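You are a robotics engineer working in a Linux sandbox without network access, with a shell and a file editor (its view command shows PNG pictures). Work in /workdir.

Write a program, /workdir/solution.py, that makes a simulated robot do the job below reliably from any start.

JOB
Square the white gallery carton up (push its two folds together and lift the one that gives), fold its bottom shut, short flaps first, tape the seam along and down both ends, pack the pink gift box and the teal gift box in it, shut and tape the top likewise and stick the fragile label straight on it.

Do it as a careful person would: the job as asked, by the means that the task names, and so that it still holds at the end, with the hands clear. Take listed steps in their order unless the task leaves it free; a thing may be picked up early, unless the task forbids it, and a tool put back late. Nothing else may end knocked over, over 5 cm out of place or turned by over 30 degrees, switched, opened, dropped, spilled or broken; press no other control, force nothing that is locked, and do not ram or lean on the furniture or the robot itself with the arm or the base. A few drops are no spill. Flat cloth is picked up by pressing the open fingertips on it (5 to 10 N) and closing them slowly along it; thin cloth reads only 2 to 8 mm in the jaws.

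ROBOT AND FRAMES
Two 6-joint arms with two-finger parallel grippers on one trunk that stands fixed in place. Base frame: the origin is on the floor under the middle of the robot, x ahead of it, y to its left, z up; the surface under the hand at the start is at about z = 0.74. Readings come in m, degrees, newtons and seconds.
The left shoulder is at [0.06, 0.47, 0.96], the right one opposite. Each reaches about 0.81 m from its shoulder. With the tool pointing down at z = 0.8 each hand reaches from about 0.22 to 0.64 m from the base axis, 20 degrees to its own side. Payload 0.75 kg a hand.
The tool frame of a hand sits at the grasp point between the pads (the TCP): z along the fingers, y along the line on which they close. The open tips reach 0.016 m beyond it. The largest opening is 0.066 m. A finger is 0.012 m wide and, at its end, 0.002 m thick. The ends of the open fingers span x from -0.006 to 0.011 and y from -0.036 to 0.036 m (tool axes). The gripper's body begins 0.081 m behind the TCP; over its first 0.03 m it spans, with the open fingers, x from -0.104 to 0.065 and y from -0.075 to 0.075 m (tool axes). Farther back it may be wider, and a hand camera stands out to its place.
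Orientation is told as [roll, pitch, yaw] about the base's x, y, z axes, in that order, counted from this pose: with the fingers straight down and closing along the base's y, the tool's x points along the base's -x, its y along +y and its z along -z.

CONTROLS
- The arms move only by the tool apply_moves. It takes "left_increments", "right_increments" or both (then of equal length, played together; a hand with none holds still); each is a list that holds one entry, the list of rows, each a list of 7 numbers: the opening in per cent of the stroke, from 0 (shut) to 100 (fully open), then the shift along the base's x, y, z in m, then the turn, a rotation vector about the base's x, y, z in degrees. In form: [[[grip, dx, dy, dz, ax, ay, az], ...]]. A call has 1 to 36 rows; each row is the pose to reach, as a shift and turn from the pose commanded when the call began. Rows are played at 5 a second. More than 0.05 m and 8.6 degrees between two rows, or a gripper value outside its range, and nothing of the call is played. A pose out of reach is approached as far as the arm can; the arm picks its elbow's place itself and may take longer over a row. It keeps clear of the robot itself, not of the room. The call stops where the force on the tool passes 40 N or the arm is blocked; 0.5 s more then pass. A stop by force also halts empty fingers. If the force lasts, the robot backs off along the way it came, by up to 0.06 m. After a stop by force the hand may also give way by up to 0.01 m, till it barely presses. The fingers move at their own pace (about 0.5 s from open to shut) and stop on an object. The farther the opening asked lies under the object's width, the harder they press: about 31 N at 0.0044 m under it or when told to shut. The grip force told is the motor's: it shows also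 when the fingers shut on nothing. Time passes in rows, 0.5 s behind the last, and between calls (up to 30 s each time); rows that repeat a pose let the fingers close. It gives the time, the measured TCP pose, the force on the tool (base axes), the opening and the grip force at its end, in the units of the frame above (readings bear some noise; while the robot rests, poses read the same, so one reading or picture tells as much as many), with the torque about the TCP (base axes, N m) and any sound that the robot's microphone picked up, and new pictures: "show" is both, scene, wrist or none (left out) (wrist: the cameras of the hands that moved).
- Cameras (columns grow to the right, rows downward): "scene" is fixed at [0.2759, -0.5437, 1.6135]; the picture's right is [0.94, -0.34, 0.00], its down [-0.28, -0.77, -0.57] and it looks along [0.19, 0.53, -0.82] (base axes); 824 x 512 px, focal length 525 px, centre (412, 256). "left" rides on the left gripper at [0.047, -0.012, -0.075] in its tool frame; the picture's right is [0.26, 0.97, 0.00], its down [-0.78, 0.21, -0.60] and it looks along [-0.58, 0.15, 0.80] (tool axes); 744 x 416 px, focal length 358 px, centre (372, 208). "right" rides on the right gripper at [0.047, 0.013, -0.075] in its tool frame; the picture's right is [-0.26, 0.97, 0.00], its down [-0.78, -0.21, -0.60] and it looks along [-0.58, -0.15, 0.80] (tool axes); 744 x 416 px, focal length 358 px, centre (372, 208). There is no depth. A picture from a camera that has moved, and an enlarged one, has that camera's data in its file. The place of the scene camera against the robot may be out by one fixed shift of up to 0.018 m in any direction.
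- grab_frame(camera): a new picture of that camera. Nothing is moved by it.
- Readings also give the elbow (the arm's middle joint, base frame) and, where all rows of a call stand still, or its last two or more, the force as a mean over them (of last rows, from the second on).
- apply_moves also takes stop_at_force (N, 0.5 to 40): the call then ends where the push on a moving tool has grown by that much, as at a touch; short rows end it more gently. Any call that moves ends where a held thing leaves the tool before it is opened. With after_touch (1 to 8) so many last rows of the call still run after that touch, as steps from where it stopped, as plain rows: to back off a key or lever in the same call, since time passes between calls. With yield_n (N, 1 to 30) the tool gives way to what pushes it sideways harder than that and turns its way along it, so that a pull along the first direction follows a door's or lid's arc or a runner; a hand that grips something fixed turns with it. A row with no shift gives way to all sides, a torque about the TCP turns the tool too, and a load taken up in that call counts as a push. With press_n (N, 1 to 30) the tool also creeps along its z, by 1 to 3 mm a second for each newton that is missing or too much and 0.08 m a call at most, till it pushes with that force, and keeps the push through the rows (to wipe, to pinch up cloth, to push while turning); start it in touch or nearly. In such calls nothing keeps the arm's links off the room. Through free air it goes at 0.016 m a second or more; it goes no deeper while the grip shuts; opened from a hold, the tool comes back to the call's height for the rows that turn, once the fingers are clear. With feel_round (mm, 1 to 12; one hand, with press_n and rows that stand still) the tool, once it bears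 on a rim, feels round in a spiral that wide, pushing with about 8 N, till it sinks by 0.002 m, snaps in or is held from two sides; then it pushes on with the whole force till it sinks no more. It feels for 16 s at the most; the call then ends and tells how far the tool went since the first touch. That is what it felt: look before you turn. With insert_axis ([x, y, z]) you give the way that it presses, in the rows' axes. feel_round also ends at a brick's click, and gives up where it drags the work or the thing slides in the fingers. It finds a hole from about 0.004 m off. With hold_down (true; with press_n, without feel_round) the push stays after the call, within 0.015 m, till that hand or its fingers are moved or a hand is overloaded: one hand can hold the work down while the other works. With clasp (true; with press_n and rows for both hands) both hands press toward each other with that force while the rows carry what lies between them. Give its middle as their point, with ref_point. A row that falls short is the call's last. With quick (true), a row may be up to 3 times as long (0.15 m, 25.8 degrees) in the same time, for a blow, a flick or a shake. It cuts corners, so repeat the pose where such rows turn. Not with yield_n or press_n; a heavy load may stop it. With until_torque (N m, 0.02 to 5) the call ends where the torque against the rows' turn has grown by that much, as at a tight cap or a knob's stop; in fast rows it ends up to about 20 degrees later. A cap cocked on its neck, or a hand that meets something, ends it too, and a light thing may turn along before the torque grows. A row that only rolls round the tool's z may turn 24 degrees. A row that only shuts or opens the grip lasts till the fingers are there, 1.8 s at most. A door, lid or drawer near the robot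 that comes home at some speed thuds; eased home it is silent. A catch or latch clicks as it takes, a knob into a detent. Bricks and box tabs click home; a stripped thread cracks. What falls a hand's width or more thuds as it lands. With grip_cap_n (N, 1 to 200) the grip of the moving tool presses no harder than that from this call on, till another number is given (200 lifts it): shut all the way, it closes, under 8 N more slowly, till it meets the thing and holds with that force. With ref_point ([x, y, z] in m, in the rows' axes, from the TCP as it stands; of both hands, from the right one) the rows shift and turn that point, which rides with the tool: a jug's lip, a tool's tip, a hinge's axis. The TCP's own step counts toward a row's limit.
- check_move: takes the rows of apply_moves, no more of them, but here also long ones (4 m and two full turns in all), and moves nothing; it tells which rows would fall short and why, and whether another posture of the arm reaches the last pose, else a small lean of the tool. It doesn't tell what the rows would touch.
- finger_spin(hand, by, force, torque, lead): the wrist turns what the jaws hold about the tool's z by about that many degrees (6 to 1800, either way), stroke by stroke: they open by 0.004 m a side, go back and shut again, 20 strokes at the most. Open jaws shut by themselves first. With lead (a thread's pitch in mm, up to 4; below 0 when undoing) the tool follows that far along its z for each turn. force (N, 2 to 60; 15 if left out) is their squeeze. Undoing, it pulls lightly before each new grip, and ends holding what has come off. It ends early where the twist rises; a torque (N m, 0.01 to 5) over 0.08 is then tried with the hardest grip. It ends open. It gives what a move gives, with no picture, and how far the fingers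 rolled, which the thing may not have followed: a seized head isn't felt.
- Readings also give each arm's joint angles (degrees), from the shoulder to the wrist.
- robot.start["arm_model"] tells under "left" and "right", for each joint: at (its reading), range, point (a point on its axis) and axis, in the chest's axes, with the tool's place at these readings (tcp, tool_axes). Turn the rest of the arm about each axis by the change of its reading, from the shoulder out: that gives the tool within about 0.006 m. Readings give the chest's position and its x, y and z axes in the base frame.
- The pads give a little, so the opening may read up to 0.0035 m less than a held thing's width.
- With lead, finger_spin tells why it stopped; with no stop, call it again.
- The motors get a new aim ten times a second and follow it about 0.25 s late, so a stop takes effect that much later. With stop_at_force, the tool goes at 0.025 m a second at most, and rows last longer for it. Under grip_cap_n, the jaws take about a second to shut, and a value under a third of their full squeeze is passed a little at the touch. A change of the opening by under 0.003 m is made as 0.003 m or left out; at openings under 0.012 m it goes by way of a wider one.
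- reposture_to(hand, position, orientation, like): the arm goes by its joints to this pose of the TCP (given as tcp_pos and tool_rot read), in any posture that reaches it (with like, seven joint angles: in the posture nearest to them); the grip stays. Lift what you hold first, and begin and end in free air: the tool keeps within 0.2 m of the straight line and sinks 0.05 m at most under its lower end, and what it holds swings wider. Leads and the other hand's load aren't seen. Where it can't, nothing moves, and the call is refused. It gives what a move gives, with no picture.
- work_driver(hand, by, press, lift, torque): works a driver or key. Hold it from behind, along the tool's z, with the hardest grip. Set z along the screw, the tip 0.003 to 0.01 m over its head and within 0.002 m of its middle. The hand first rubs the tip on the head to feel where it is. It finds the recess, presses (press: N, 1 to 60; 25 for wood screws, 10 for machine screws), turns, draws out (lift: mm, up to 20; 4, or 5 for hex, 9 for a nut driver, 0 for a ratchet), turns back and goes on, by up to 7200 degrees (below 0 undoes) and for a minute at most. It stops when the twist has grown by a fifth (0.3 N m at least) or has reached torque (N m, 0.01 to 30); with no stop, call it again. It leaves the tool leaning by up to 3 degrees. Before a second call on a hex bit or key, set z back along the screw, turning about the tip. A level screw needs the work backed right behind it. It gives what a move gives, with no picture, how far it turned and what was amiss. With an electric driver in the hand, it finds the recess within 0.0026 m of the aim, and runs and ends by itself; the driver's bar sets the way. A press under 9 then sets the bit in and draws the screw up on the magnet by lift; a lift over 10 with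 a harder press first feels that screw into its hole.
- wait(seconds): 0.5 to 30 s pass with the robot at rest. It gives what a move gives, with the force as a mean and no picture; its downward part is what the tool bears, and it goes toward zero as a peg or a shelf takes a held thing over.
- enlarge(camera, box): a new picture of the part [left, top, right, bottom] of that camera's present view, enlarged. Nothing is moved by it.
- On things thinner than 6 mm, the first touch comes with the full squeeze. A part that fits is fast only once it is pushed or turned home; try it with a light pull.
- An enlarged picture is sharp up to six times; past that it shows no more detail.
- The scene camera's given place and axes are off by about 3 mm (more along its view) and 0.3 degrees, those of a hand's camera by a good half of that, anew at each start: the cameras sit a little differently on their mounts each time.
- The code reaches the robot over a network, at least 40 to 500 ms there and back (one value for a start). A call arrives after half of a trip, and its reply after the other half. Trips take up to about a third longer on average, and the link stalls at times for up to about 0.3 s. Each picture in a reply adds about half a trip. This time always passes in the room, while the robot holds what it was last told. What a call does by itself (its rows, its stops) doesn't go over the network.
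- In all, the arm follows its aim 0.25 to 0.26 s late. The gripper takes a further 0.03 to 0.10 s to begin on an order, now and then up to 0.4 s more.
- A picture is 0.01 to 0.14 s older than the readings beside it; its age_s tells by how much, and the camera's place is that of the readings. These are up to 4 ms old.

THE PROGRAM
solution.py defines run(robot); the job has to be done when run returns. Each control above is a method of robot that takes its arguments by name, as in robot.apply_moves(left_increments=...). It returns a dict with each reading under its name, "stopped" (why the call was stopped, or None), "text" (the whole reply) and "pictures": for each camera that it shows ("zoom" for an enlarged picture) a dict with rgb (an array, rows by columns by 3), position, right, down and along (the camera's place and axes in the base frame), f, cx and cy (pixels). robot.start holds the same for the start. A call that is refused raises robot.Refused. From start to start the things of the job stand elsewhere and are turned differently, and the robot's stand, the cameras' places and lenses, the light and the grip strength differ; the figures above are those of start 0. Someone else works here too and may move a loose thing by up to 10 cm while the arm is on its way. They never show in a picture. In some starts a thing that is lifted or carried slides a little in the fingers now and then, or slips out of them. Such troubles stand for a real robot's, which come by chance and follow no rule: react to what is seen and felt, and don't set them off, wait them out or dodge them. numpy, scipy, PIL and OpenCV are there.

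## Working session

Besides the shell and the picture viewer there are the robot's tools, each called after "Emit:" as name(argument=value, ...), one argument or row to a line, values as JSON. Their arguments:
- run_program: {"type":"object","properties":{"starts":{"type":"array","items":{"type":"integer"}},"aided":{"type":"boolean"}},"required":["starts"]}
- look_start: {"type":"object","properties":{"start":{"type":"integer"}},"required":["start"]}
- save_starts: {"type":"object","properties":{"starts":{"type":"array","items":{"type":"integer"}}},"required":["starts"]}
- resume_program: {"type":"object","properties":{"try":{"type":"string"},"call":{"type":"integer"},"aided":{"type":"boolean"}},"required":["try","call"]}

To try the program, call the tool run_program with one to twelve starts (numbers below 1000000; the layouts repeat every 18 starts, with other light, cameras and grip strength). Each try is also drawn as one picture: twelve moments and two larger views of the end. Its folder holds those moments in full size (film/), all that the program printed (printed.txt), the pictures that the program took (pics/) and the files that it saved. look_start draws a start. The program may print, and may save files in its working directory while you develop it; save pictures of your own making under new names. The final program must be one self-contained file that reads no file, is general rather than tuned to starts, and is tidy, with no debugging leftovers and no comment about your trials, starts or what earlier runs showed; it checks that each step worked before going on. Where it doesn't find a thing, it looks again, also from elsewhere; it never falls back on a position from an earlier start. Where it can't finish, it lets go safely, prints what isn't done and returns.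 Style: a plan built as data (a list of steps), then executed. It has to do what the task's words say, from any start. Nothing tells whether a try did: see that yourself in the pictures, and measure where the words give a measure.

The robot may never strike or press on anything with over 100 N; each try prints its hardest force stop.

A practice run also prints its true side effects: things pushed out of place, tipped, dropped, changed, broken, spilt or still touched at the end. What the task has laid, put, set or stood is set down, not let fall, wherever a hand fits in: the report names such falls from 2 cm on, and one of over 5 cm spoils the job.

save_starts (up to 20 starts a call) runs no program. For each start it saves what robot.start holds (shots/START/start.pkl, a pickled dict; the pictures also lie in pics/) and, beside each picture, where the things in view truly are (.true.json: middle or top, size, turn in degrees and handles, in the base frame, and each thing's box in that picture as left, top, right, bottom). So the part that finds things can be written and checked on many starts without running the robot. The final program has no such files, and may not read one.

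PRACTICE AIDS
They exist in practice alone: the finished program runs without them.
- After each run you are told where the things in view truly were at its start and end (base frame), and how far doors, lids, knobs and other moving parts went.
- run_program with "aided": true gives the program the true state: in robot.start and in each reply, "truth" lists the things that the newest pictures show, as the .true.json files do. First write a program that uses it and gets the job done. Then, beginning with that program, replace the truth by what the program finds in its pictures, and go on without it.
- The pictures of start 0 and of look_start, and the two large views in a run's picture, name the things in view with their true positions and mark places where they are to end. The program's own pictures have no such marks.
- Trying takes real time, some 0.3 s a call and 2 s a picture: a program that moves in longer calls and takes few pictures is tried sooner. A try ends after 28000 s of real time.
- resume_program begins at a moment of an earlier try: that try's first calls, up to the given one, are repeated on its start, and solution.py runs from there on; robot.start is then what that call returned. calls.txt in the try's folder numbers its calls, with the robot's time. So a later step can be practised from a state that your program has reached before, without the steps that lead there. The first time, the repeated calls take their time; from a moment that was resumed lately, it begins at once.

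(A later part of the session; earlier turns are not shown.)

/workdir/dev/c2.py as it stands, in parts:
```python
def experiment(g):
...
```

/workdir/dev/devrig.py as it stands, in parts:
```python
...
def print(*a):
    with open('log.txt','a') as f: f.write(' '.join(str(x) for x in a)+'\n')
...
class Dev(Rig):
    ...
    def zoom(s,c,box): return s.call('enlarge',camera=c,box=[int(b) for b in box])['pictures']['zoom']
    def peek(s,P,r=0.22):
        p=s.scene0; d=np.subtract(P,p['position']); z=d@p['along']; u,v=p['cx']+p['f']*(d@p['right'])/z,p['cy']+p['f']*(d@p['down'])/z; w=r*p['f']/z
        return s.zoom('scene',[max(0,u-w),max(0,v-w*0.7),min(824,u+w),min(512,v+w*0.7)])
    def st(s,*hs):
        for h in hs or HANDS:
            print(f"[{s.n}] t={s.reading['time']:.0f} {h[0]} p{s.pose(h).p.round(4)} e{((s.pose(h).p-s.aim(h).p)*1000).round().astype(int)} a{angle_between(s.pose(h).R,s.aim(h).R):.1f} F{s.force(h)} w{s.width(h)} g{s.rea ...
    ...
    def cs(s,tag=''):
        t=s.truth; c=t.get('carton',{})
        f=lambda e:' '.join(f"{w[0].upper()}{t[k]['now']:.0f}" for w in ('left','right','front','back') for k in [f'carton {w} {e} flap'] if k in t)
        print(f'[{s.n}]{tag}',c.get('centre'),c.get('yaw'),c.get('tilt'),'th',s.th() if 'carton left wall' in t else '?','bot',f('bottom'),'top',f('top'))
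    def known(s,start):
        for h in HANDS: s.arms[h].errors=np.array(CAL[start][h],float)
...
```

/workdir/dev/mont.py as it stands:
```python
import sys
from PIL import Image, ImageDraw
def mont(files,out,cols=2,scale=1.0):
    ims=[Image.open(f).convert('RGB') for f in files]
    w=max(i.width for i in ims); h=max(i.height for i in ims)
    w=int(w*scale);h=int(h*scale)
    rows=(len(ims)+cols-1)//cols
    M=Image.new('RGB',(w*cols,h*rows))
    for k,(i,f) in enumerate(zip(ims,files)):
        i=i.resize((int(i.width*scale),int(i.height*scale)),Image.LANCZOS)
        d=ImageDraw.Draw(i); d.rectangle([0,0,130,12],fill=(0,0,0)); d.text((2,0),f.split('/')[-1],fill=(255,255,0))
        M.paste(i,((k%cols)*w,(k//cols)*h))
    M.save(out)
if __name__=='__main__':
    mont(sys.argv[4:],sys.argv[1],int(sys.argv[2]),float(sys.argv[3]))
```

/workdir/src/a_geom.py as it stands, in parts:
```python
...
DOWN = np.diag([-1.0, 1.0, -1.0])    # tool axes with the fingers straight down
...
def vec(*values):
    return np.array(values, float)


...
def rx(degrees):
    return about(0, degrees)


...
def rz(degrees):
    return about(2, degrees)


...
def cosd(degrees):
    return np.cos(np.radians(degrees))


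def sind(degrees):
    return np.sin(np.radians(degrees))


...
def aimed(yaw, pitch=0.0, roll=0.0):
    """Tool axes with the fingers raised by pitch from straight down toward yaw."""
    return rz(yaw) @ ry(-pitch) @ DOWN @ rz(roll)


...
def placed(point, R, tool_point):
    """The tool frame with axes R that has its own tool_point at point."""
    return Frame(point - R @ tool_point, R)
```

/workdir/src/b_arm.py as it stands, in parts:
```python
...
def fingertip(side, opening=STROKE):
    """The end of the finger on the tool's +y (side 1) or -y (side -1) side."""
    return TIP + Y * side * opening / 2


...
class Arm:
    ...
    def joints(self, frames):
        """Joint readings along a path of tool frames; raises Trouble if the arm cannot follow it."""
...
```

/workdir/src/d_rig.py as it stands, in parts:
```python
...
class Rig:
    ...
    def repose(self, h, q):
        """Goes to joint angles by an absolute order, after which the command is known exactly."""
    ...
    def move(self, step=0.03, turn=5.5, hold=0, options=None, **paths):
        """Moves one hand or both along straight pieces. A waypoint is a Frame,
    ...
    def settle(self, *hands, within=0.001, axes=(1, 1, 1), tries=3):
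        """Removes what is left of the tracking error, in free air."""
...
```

Emit:
run_program(
  starts=[6],
  aided=true,
)

```text
start 6: the program ran to its end; ended at 20 s after 8 calls; force stops 0; side effects: none; picture: runs/022_start6/film.png
truly, at the start (base frame, m): white gallery carton middle [0.47, -0.02, 0.742], turned -90.0 degrees; pink gift box middle [0.379, 0.22, 0.757], turned -93.0 degrees; white gallery carton inside top [0.425, -0.02, 0.813], turned -90.0 degrees; teal gift box middle [0.473, 0.229, 0.757], turned -105.0 degrees; fragile label middle [0.585, 0.26, 0.815], turned -93.0 degrees; white gallery carton front bottom flap middle [0.384, -0.02, 0.742], turned to 0.0 degrees (shut 90.0, open 0.0); white gallery carton left bottom flap middle [0.388, 0.01, 0.748], turned to 0.0 degrees (shut 90.0, open 0.0); white gallery carton back bottom flap middle [0.384, -0.16, 0.751], turned to 0.0 degrees (shut 90.0, open 0.0); label feeder middle [0.611, 0.259, 0.777], turned -93.0 degrees; white gallery carton right bottom flap middle [0.388, -0.19, 0.744], turned to -0.0 degrees (shut 90.0, open 0.0); white gallery carton left wall middle [0.47, 0.01, 0.748], turned to 2.0 degrees (shut 90.0, open 0.0); white gallery carton back wall middle [0.47, -0.16, 0.751], turned to 178.0 degrees (shut 90.0, open 0.0); white gallery carton right wall middle [0.47, -0.19, 0.744], turned to 2.0 degrees (shut 90.0, open 0.0); white gallery carton left top flap middle [0.552, 0.01, 0.748], turned to 0.0 degrees (shut 90.0, open 0.0); white gallery carton front top flap middle [0.556, -0.02, 0.742], turned to 0.0 degrees (shut 90.0, open 0.0); white gallery carton back top flap middle [0.556, -0.16, 0.751], turned to 0.0 degrees (shut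 90.0, open 0.0)
truly, at the end (base frame, m): white gallery carton middle [0.47, -0.02, 0.742], turned -90.0 degrees; pink gift box middle [0.379, 0.22, 0.757], turned -93.0 degrees; white gallery carton inside top [0.425, -0.02, 0.813], turned -90.0 degrees; teal gift box middle [0.473, 0.229, 0.757], turned -105.0 degrees; fragile label middle [0.585, 0.26, 0.815], turned -93.0 degrees; white gallery carton back bottom flap middle [0.384, -0.16, 0.751], turned to 0.0 degrees (shut 90.0, open 0.0); white gallery carton back wall middle [0.47, -0.16, 0.751], turned to 178.0 degrees (shut 90.0, open 0.0); label feeder middle [0.611, 0.259, 0.777], turned -93.0 degrees; white gallery carton back top flap middle [0.556, -0.16, 0.751], turned to 0.0 degrees (shut 90.0, open 0.0); white gallery carton front bottom flap middle [0.384, -0.02, 0.742], turned to 0.0 degrees (shut 90.0, open 0.0); white gallery carton right top flap middle [0.552, -0.19, 0.744], turned to -0.0 degrees (shut 90.0, open 0.0); white gallery carton left bottom flap middle [0.388, 0.01, 0.748], turned to 0.0 degrees (shut 90.0, open 0.0); white gallery carton left wall middle [0.47, 0.01, 0.748], turned to 2.0 degrees (shut 90.0, open 0.0); white gallery carton front top flap middle [0.556, -0.02, 0.742], turned to 0.0 degrees (shut 90.0, open 0.0)
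truly, parts that move: white gallery carton front bottom flap turns from 90 (shut) to 0 (open) degrees: 0 at the start, 0 to 0 on the way, 0 at the end; white gallery carton left bottom flap turns from 90 (shut) to 0 (open) degrees: 0 at the start, 0 to 0 on the way, 0 at the end; white gallery carton back bottom flap turns from 90 (shut) to 0 (open) degrees: 0 at the start, 0 to 0 on the way, 0 at the end; white gallery carton right bottom flap turns from 90 (shut) to 0 (open) degrees: -0 at the start, -0 to -0 on the way, -0 at the end; white gallery carton left wall turns from 90 (shut) to 0 (open) degrees: 2 at the start, 2 to 2 on the way, 2 at the end; white gallery carton back wall turns from 90 (shut) to 0 (open) degrees: 178 at the start, 178 to 178 on the way, 178 at the end; white gallery carton right wall turns from 90 (shut) to 0 (open) degrees: 2 at the start, 2 to 2 on the way, 2 at the end; white gallery carton left top flap turns from 90 (shut) to 0 (open) degrees: 0 at the start, 0 to 0 on the way, 0 at the end
```

```bash
cd /workdir; d=$(dev/last); cat $d/log.txt
cat > dev/grid.py <<E
import pickle,json,glob,numpy as np,cv2
D=pickle.load(open('$d/data.pkl','rb')); ims=[]
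for (p,R),f in zip(D[:2],sorted(glob.glob('$d/pics/*zoom.png'))):
    pic=json.load(open(f[:-3]+'json')); im=cv2.imread(f); im=(255*(im/255.)**0.55).astype(np.uint8)
    o=np.array(pic['position'])+[0.004,0,-0.012]; C=np.c_[pic['right'],pic['down'],pic['along']]
    a=np.argmax(abs(np.array(pic['along'])@R)[:2]); b=1-a
    U,V=np.meshgrid(np.arange(-280,40,0.33),np.arange(-120,120,0.33)); P=p+U[...,None]/1000*R[:,2]+V[...,None]/1000*R[:,b]
    d=(P-o)@C; w=cv2.remap(im,(pic['cx']+pic['f']*d[...,0]/d[...,2]).astype('f4'),(pic['cy']+pic['f']*d[...,1]/d[...,2]).astype('f4'),cv2.INTER_LINEAR)
    for u in range(-280,40,40): x=int((u+280)/.33); cv2.line(w,(x,0),(x,999),(0,255,255),1); cv2.putText(w,'z%d'%u,(x,12),0,.45,(0,0,255))
    for v in range(-120,120,40): y=int((v+120)/.33); cv2.line(w,(0,y),(999,y),(0,255,255),1); cv2.putText(w,'xy'[b]+str(v),(0,y-2),0,.45,(0,0,255))
    ims.append(w)
cv2.imwrite('pics/m.png',np.hstack(ims))
E
python3 dev/grid.py
```

```text
[3] t=9 r p[ 0.4208 -0.1399  1.1548] e[ 1  1 -2] a0.5 F[1.9 1.5 4.8] w0.066 g0.1
[ 25.  18. 107. 126.  92. -52.]
[5] t=13 r p[ 0.4214 -0.1412  1.1528] e[ 1 -1 -4] a0.5 F[0.6 1.1 2.2] w0.066 g0.0
[  25.   19.  108.  126.   92. -142.]
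[7] t=20 r p[ 0.4213 -0.1414  1.1514] e[ 1 -1 -6] a1.0 F[-4.9 -1.7  0.8] w0.066 g0.1
[ 25.  19. 108. 127.  92.  38.]
end call 8
```

View /workdir/pics/m.png

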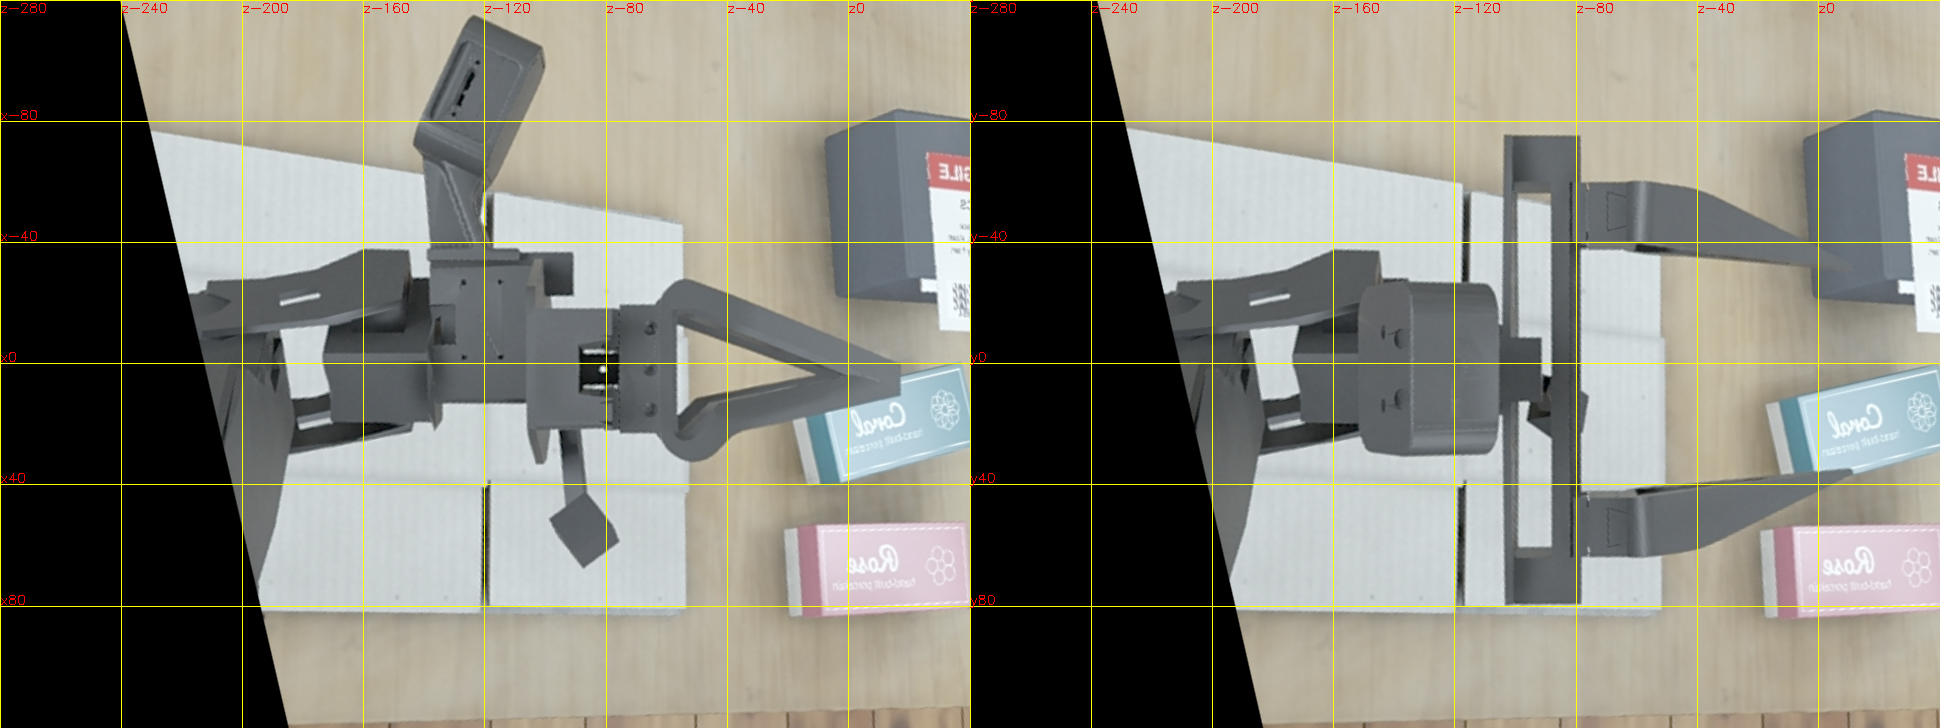

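```bash
cd /workdir
cat > dev/e7.py <<'E'
def experiment(g):
    g.known(6)
    cx,cy,_=g.truth['carton']['centre']
    TL=aimed(0,45,90); TR=rx(45)@DOWN
    L=lambda x,y,z: placed(vec(cx+x,cy+y,0.74+z),TL,fingertip(-1)-0.002*Y)
    R=lambda x,y,z: placed(vec(cx+x,cy+y,0.74+z),TR,fingertip(-1)-0.002*Y)
    g.repose('right',g.arms['right'].joints([R(-0.09,-0.255,0.14)])[0])
    g.repose('left',g.arms['left'].joints([L(-0.1,-0.02,0.14)])[0])
    g.move(left=L(-0.135,-0.02,0.02),right=R(-0.09,-0.255,0.02)); g.settle('left','right'); g.st()
    g.move(left=L(-0.135,-0.02,0.0065),right=R(-0.09,-0.255,0.002),step=0.005); g.settle('left','right'); g.st()
    g.move(left=L(-0.112,-0.02,0.0065),step=0.005); g.st('left'); g.cs(); g.pic('left')
    g.move(left=L(-0.112,-0.02,-0.002),step=0.002,hold=2); g.st('left'); g.cs(); g.pic('left')
    c=np.array(g.truth['carton']['centre']); Rz=rz(g.truth['carton']['yaw']+90)
    C=lambda th,d: R(*(Rz@vec(-0.105,-0.1-0.137*cosd(th)+d,0.137*sind(th))+[c[0]-cx,c[1]-cy,0]))
    g.move(right=[C(1,-0.015),C(0.3,0.004)],step=0.004); g.st(); g.cs(); g.pic('right')
    for th in (5,10,15):
        g.move(right=C(th,0.004),step=0.003); g.st(); g.cs()
    g.peek([cx,cy-0.07,0.76])
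    g.move(right=C(8,0.004),step=0.003); g.st(); g.cs()
    g.move(right=C(8,-0.02),step=0.005); g.cs()
E
dev/mk dev/e7.py
```

```text
dry ok
```

Emit:
run_program(
  starts=[6],
  aided=true,
)

```text
start 6: the program ran to its end; ended at 26 s after 20 calls; force stops 0; side effects: pk carton front bottom is still touched; picture: runs/023_start6/film.png
truly, at the start (base frame, m): white gallery carton middle [0.47, -0.02, 0.742], turned -90.0 degrees; pink gift box middle [0.379, 0.22, 0.757], turned -93.0 degrees; white gallery carton inside top [0.425, -0.02, 0.813], turned -90.0 degrees; teal gift box middle [0.473, 0.229, 0.757], turned -105.0 degrees; fragile label middle [0.585, 0.26, 0.815], turned -93.0 degrees; white gallery carton front bottom flap middle [0.384, -0.02, 0.742], turned to 0.0 degrees (shut 90.0, open 0.0); white gallery carton left bottom flap middle [0.388, 0.01, 0.748], turned to 0.0 degrees (shut 90.0, open 0.0); white gallery carton back bottom flap middle [0.384, -0.16, 0.751], turned to 0.0 degrees (shut 90.0, open 0.0); label feeder middle [0.611, 0.259, 0.777], turned -93.0 degrees; white gallery carton right bottom flap middle [0.388, -0.19, 0.744], turned to -0.0 degrees (shut 90.0, open 0.0); white gallery carton left wall middle [0.47, 0.01, 0.748], turned to 2.0 degrees (shut 90.0, open 0.0); white gallery carton back wall middle [0.47, -0.16, 0.751], turned to 178.0 degrees (shut 90.0, open 0.0); white gallery carton right wall middle [0.47, -0.19, 0.744], turned to 2.0 degrees (shut 90.0, open 0.0); white gallery carton left top flap middle [0.552, 0.01, 0.748], turned to 0.0 degrees (shut 90.0, open 0.0); white gallery carton front top flap middle [0.556, -0.02, 0.742], turned to 0.0 degrees (shut 90.0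, open 0.0); white gallery carton back top flap middle [0.556, -0.16, 0.751], turned to 0.0 degrees (shut 90.0, open 0.0)
truly, at the end (base frame, m): white gallery carton middle [0.48, -0.021, 0.742], turned -91.0 degrees; pink gift box middle [0.379, 0.22, 0.757], turned -93.0 degrees; white gallery carton inside top [0.435, -0.021, 0.814], turned -91.0 degrees; teal gift box middle [0.473, 0.229, 0.757], turned -105.0 degrees; fragile label middle [0.585, 0.26, 0.815], turned -93.0 degrees; white gallery carton front bottom flap middle [0.394, -0.02, 0.742], turned to -0.0 degrees (shut 90.0, open 0.0); white gallery carton left bottom flap middle [0.398, 0.01, 0.748], turned to 0.2 degrees (shut 90.0, open 0.0); white gallery carton right bottom flap middle [0.394, -0.19, 0.745], turned to 0.5 degrees (shut 90.0, open 0.0); white gallery carton back bottom flap middle [0.391, -0.16, 0.751], turned to -0.5 degrees (shut 90.0, open 0.0); white gallery carton left wall middle [0.481, 0.009, 0.748], turned to 2.0 degrees (shut 90.0, open 0.0); white gallery carton right wall middle [0.476, -0.192, 0.744], turned to 2.0 degrees (shut 90.0, open 0.0); white gallery carton back wall middle [0.477, -0.161, 0.751], turned to 178.0 degrees (shut 90.0, open 0.0); white gallery carton front top flap middle [0.566, -0.023, 0.742], turned to 0.0 degrees (shut 90.0, open 0.0); white gallery carton left top flap middle [0.563, 0.007, 0.748], turned to 0.0 degrees (shut 90.0, open 0.0); white gallery carton right top flap middle [0.559, -0.193, 0.744], turned to -0.0 degrees (shut 90.0, open 0.0); white gallery carton back top flap middle [0.563, -0.163, 0.751], turned to 0.0 degrees (shut 90.0, open 0.0)
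truly, parts that move: white gallery carton front bottom flap turns from 90 (shut) to 0 (open) degrees: 0 at the start, 0 to 0 on the way, -0 at the end; white gallery carton left bottom flap turns from 90 (shut) to 0 (open) degrees: 0 at the start, 0 to 0.2 on the way, 0.2 at the end; white gallery carton back bottom flap turns from 90 (shut) to 0 (open) degrees: 0 at the start, -0.5 to 0 on the way, -0.5 at the end; white gallery carton right bottom flap turns from 90 (shut) to 0 (open) degrees: -0 at the start, -0.1 to 0.6 on the way, 0.5 at the end; white gallery carton left wall turns from 90 (shut) to 0 (open) degrees: 2 at the start, 2 to 8.1 on the way, 2 at the end; white gallery carton back wall turns from 90 (shut) to 0 (open) degrees: 178 at the start, 171.9 to 178 on the way, 178 at the end; white gallery carton right wall turns from 90 (shut) to 0 (open) degrees: 2 at the start, 2 to 8.1 on the way, 2 at the end; white gallery carton left top flap turns from 90 (shut) to 0 (open) degrees: 0 at the start, 0 to 0 on the way, 0 at the end
```

```bash
cd /workdir; cat > dev/see <<'E'
#!/bin/bash
# see [n last pics] [cols] [scale]
cd /workdir; d=$(dev/last); cat $d/log.txt; python3 dev/mont.py pics/m.png ${2:-2} ${3:-0.7} $(ls $d/pics/*.png | tail -${1:-4})
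E
chmod +x dev/see; dev/see
```

```text
[6] t=8 l p[ 0.3469 -0.0464  0.7975] e[-1 -1  1] a0.4 F[-4.3 13.6  4.5] w0.066 g0.0
[6] t=8 r p[ 0.3871 -0.2619  0.7971] e[2 0 0] a0.5 F[-3.2  0.  -3.9] w0.066 g0.0
[8] t=10 l p[ 0.3477 -0.0454  0.7824] e[ 0  0 -1] a0.5 F[ 0.7 -5.3  0.7] w0.066 g0.1
[8] t=10 r p[ 0.3852 -0.2627  0.7783] e[ 0  0 -1] a0.3 F[2.3 0.4 2.5] w0.066 g0.0
[9] t=12 l p[ 0.3713 -0.0452  0.7835] e[1 0 0] a0.5 F[-6.6 13.6  3.9] w0.066 g0.0
[9] [0.476, -0.021, 0.742] -91.0 0 th 2.0 bot L0 R-0 F0 B0 top L0 R-0 F0 B0
[11] t=15 l p[ 0.3731 -0.0479  0.7794] e[ 2 -3  5] a0.8 F[-6.3 14.8  7. ] w0.0656 g0.0
[11] [0.478, -0.023, 0.742] -91.0 0 th 2.0 bot L0 R-0 F-0 B0 top L0 R-0 F0 B0
[13] t=17 l p[ 0.3743 -0.0477  0.7795] e[ 4 -3  5] a0.8 F[-4.9 12.   8.1] w0.0656 g0.1
[13] t=17 r p[ 0.3775 -0.2441  0.7803] e[ 4 -3  3] a1.0 F[-6.4 -7.1  7.7] w0.066 g0.2
[13] [0.479, -0.022, 0.742] -91.0 0 th 2.0 bot L0 R-0 F-0 B0 top L0 R-0 F0 B0
[15] t=19 l p[ 0.3749 -0.0476  0.7795] e[ 4 -3  5] a0.8 F[-4.6 10.9  7.2] w0.0656 g0.1
[15] t=19 r p[ 0.377  -0.243   0.7885] e[ 3 -2  0] a0.9 F[  7.5  -1.1 -10. ] w0.066 g0.0
[15] [0.48, -0.021, 0.742] -91.0 0 th 5.2 bot L0 R1 F-0 B-0 top L0 R-0 F0 B0
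[16] t=20 l p[ 0.3752 -0.0478  0.7794] e[ 4 -3  5] a0.8 F[-5.3  8.6  7.7] w0.0656 g0.0
[16] t=20 r p[ 0.3759 -0.2418  0.8002] e[ 2 -2  0] a1.0 F[ 8.7  0.6 -8.7] w0.066 g0.0
[16] [0.48, -0.021, 0.742] -91.0 0 th 8.1 bot L0 R0 F-0 B-0 top L0 R-0 F0 B0
[17] t=22 l p[ 0.3752 -0.048   0.7794] e[ 5 -3  5] a0.9 F[-3.9  8.7  6.9] w0.0655 g0.1
[17] t=22 r p[ 0.3711 -0.2363  0.8125] e[-3  0  0] a0.3 F[ 1.4 -0.3 -7.3] w0.066 g0.1
[17] [0.48, -0.021, 0.742] -91.0 0 th 2.0 bot L0 R0 F-0 B-0 top L0 R-0 F0 B0
[19] t=24 l p[ 0.3753 -0.0481  0.7793] e[ 5 -3  5] a0.9 F[-4.1  7.9  7. ] w0.0655 g0.1
[19] t=24 r p[ 0.3731 -0.2409  0.7961] e[-1 -1  0] a0.2 F[-3.6 -2.   4.5] w0.066 g0.3
[19] [0.48, -0.021, 0.742] -91.0 0 th 2.0 bot L0 R0 F-0 B-0 top L0 R-0 F0 B0
[20] [0.48, -0.021, 0.742] -91.0 0 th 2.0 bot L0 R0 F-0 B-0 top L0 R-0 F0 B0
end call 20
```

View /workdir/pics/m.png

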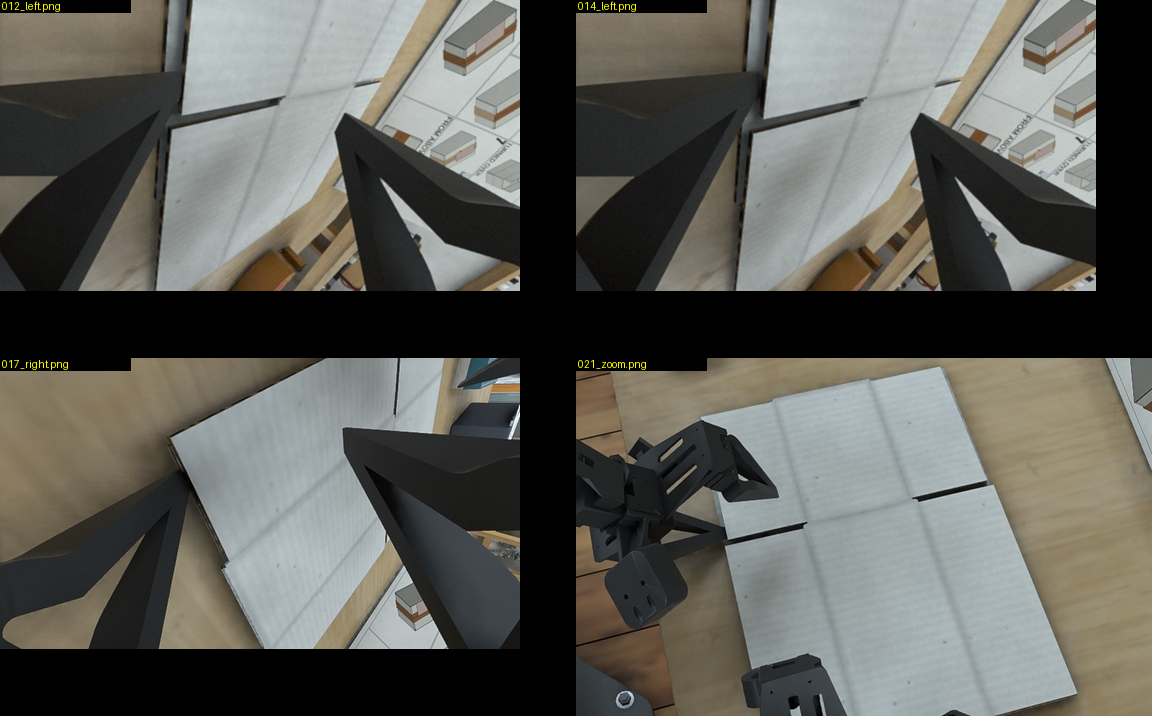

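```bash
cd /workdir; cat > dev/e9.py <<'E'
def experiment(g):
    g.known(6)
    TL=aimed(-90,35,0); TR=aimed(90,45,0)
    lead=vec(0.0005,0,0.017)
    def P(T,y,z):
        c=np.array(g.truth['carton']['centre']); return placed(vec(c[0],c[1]+y,0.74+z),T,lead)
    g.repose('right',g.arms['right'].joints([P(TR,-0.25,0.14)])[0])
    g.repose('left',g.arms['left'].joints([P(TL,0.11,0.14)])[0])
    TL=aimed(-90,20,0)
    for hl,hr in ((0.0035,0.009),(0.0035,0.0105),(0.0035,0.0075)):
        print('heights',hl,hr)
        g.move(left=P(TL,0.108,0.02),right=P(TR,-0.248,0.02))
        g.move(left=P(TL,0.108,hl),right=P(TR,-0.248,hr),step=0.005); g.settle('left','right',within=0.0006); 
        L0,R0=P(TL,0.1,hl),P(TR,-0.24,hr)
        g.move(left=L0,right=R0,step=0.003); g.st(); g.cs()
        g.zoom('right',[200,40,600,200])
        for d,z in ((0.008,0),(0.016,0),(0.018,0.006),(0.022,0.012)):
            stop=g.move(left=L0-Y*d,right=R0+Y*d+Z*z,step=0.004,hold=2); g.st('right'); g.cs()
            if stop or g.th()>5: break
        if stop or g.th()>5: break
        g.move(left=[L0,L0+Y*0.008],right=[R0,R0-Y*0.008],step=0.01)
    g.peek(g.truth['carton']['centre'])
E
dev/mk dev/e9.py
```

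```text
dry ok
```

Emit:
run_program(
  starts=[6],
  aided=true,
)

```text
start 6: the program ran to its end; ended at 19 s after 14 calls; force stops 1, the hardest at 40 N; side effects: pk carton is still touched; pk carton right is still touched; pk carton back is still touched; pk carton left is still touched; picture: runs/024_start6/film.png
truly, at the start (base frame, m): white gallery carton middle [0.47, -0.02, 0.742], turned -90.0 degrees; pink gift box middle [0.379, 0.22, 0.757], turned -93.0 degrees; white gallery carton inside top [0.425, -0.02, 0.813], turned -90.0 degrees; teal gift box middle [0.473, 0.229, 0.757], turned -105.0 degrees; fragile label middle [0.585, 0.26, 0.815], turned -93.0 degrees; white gallery carton front bottom flap middle [0.384, -0.02, 0.742], turned to 0.0 degrees (shut 90.0, open 0.0); white gallery carton left bottom flap middle [0.388, 0.01, 0.748], turned to 0.0 degrees (shut 90.0, open 0.0); white gallery carton back bottom flap middle [0.384, -0.16, 0.751], turned to 0.0 degrees (shut 90.0, open 0.0); label feeder middle [0.611, 0.259, 0.777], turned -93.0 degrees; white gallery carton right bottom flap middle [0.388, -0.19, 0.744], turned to -0.0 degrees (shut 90.0, open 0.0); white gallery carton left wall middle [0.47, 0.01, 0.748], turned to 2.0 degrees (shut 90.0, open 0.0); white gallery carton back wall middle [0.47, -0.16, 0.751], turned to 178.0 degrees (shut 90.0, open 0.0); white gallery carton right wall middle [0.47, -0.19, 0.744], turned to 2.0 degrees (shut 90.0, open 0.0); white gallery carton left top flap middle [0.552, 0.01, 0.748], turned to 0.0 degrees (shut 90.0, open 0.0); white gallery carton front top flap middle [0.556, -0.02, 0.742], turned to 0.0 degrees (shut 90.0, open 0.0); white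 gallery carton back top flap middle [0.556, -0.16, 0.751], turned to 0.0 degrees (shut 90.0, open 0.0)
truly, at the end (base frame, m): white gallery carton middle [0.478, -0.021, 0.742], turned -90.0 degrees; pink gift box middle [0.379, 0.22, 0.757], turned -93.0 degrees; white gallery carton inside top [0.433, -0.021, 0.814], turned -90.0 degrees; teal gift box middle [0.473, 0.229, 0.757], turned -105.0 degrees; fragile label middle [0.585, 0.26, 0.815], turned -93.0 degrees; white gallery carton left wall middle [0.478, 0.009, 0.752], turned to 5.1 degrees (shut 90.0, open 0.0); white gallery carton right wall middle [0.476, -0.191, 0.748], turned to 5.1 degrees (shut 90.0, open 0.0); white gallery carton left top flap middle [0.56, 0.009, 0.752], turned to 0.0 degrees (shut 90.0, open 0.0); white gallery carton back wall middle [0.477, -0.161, 0.758], turned to 174.9 degrees (shut 90.0, open 0.0); white gallery carton left bottom flap middle [0.395, 0.01, 0.752], turned to 0.0 degrees (shut 90.0, open 0.0); white gallery carton right top flap middle [0.559, -0.192, 0.748], turned to -0.0 degrees (shut 90.0, open 0.0); white gallery carton right bottom flap middle [0.394, -0.19, 0.748], turned to -0.0 degrees (shut 90.0, open 0.0); white gallery carton front top flap middle [0.564, -0.022, 0.742], turned to 0.0 degrees (shut 90.0, open 0.0); white gallery carton front bottom flap middle [0.391, -0.021, 0.742], turned to 0.1 degrees (shut 90.0, open 0.0); white gallery carton back top flap middle [0.563, -0.161, 0.758], turned to 0.0 degrees (shut 90.0, open 0.0); white gallery carton back bottom flap middle [0.39, -0.16, 0.758], turned to 0.0 degrees (shut 90.0, open 0.0)
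truly, parts that move: white gallery carton front bottom flap turns from 90 (shut) to 0 (open) degrees: 0 at the start, 0 to 0.1 on the way, 0.1 at the end; white gallery carton left bottom flap turns from 90 (shut) to 0 (open) degrees: 0 at the start, 0 to 0 on the way, 0 at the end; white gallery carton back bottom flap turns from 90 (shut) to 0 (open) degrees: 0 at the start, 0 to 0 on the way, 0 at the end; white gallery carton right bottom flap turns from 90 (shut) to 0 (open) degrees: -0 at the start, -0 to -0 on the way, -0 at the end; white gallery carton left wall turns from 90 (shut) to 0 (open) degrees: 2 at the start, 2 to 5.2 on the way, 5.1 at the end; white gallery carton back wall turns from 90 (shut) to 0 (open) degrees: 178 at the start, 174.8 to 178 on the way, 174.9 at the end; white gallery carton right wall turns from 90 (shut) to 0 (open) degrees: 2 at the start, 2 to 5.2 on the way, 5.1 at the end; white gallery carton left top flap turns from 90 (shut) to 0 (open) degrees: 0 at the start, 0 to 0 on the way, 0 at the end
```

```bash
cd /workdir; dev/see
```

```text
heights 0.0035 0.009
[8] t=12 l p[0.4718 0.088  0.7593] e[2 3 0] a0.2 F[-12.4  10.4   4.1] w0.066 g0.1
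[8] t=12 r p[ 0.4689 -0.2721  0.7611] e[-1  0  0] a0.5 F[-8.1 -4.5  4.3] w0.066 g0.1
[8] [0.47, -0.019, 0.742] -90.0 0 th 2.0 bot L0 R-0 F0 B0 top L0 R-0 F0 B0
[10] t=14 r p[ 0.4732 -0.2723  0.7603] e[ 3 -9 -1] a1.2 F[ -7.  -11.    5.6] w0.066 g0.1
[10] [0.472, -0.02, 0.742] -90.0 0 th 2.0 bot L0 R-0 F0 B0 top L0 R-0 F0 B0
[11] t=16 r p[ 0.4759 -0.2726  0.7585] e[  6 -17  -3] a1.8 F[ -7.5 -18.2   5.8] w0.066 g0.1
[11] [0.475, -0.02, 0.742] -90.0 0 th 2.0 bot L0 R-0 F0 B0 top L0 R-0 F0 B0
[12] t=17 r p[ 0.4762 -0.2726  0.7619] e[  6 -19  -5] a2.0 F[  4.4 -16.3  -7.4] w0.066 g0.1
[12] [0.477, -0.021, 0.742] -90.0 0 th 3.3 bot L0 R-0 F0 B0 top L0 R-0 F0 B0
STOP 13 stopped in row 4 (left hand): the force on the tool passed its limit at 40 N (the readings are from after the 
[13] t=18 r p[ 0.4777 -0.2732  0.7672] e[0 0 0] a0.0 F[-0.3 -1.9 -0.6] w0.066 g0.0
[13] [0.478, -0.021, 0.742] -90.0 0 th 5.2 bot L0 R-0 F0 B0 top L0 R-0 F0 B0
end call 14
```

View /workdir/pics/m.png

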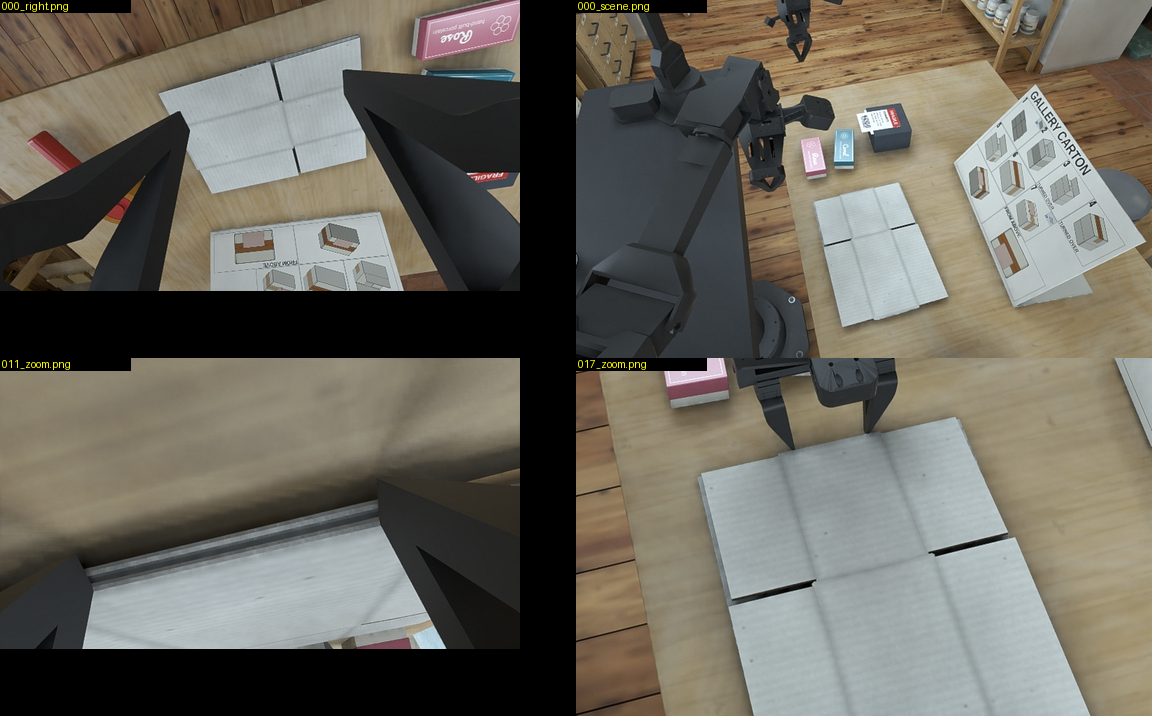

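```bash
cd /workdir; ls; ls dev src runs
```

```text
dev
pics
runs
shots
solution.py
src
start0
dev:
a1.py
a2.py
c1.py
c2.py
cal1.py
cal2.py
cal3.py
devrig.py
dry.py
e1.py
e2.py
e3.py
e4.py
e5.py
e6.py
e7.py
e8.py
e9.py
grid.py
kin.py
last
mk
mont.py
ov.py
rig.py
see

runs:
002_start7
003_start7
004_start7
005_start7
006_start7
007_start7
008_start7
009_start7
010_start1
010_start7
011_start7
012_start7
013_start7
014_start7
015_start7
016_start7
017_start7
018_start7
019_start6
020_start2
020_start6
020_start7
021_start6
022_start6
023_start6
024_start6

src:
a_geom.py
b_arm.py
d_rig.py
```

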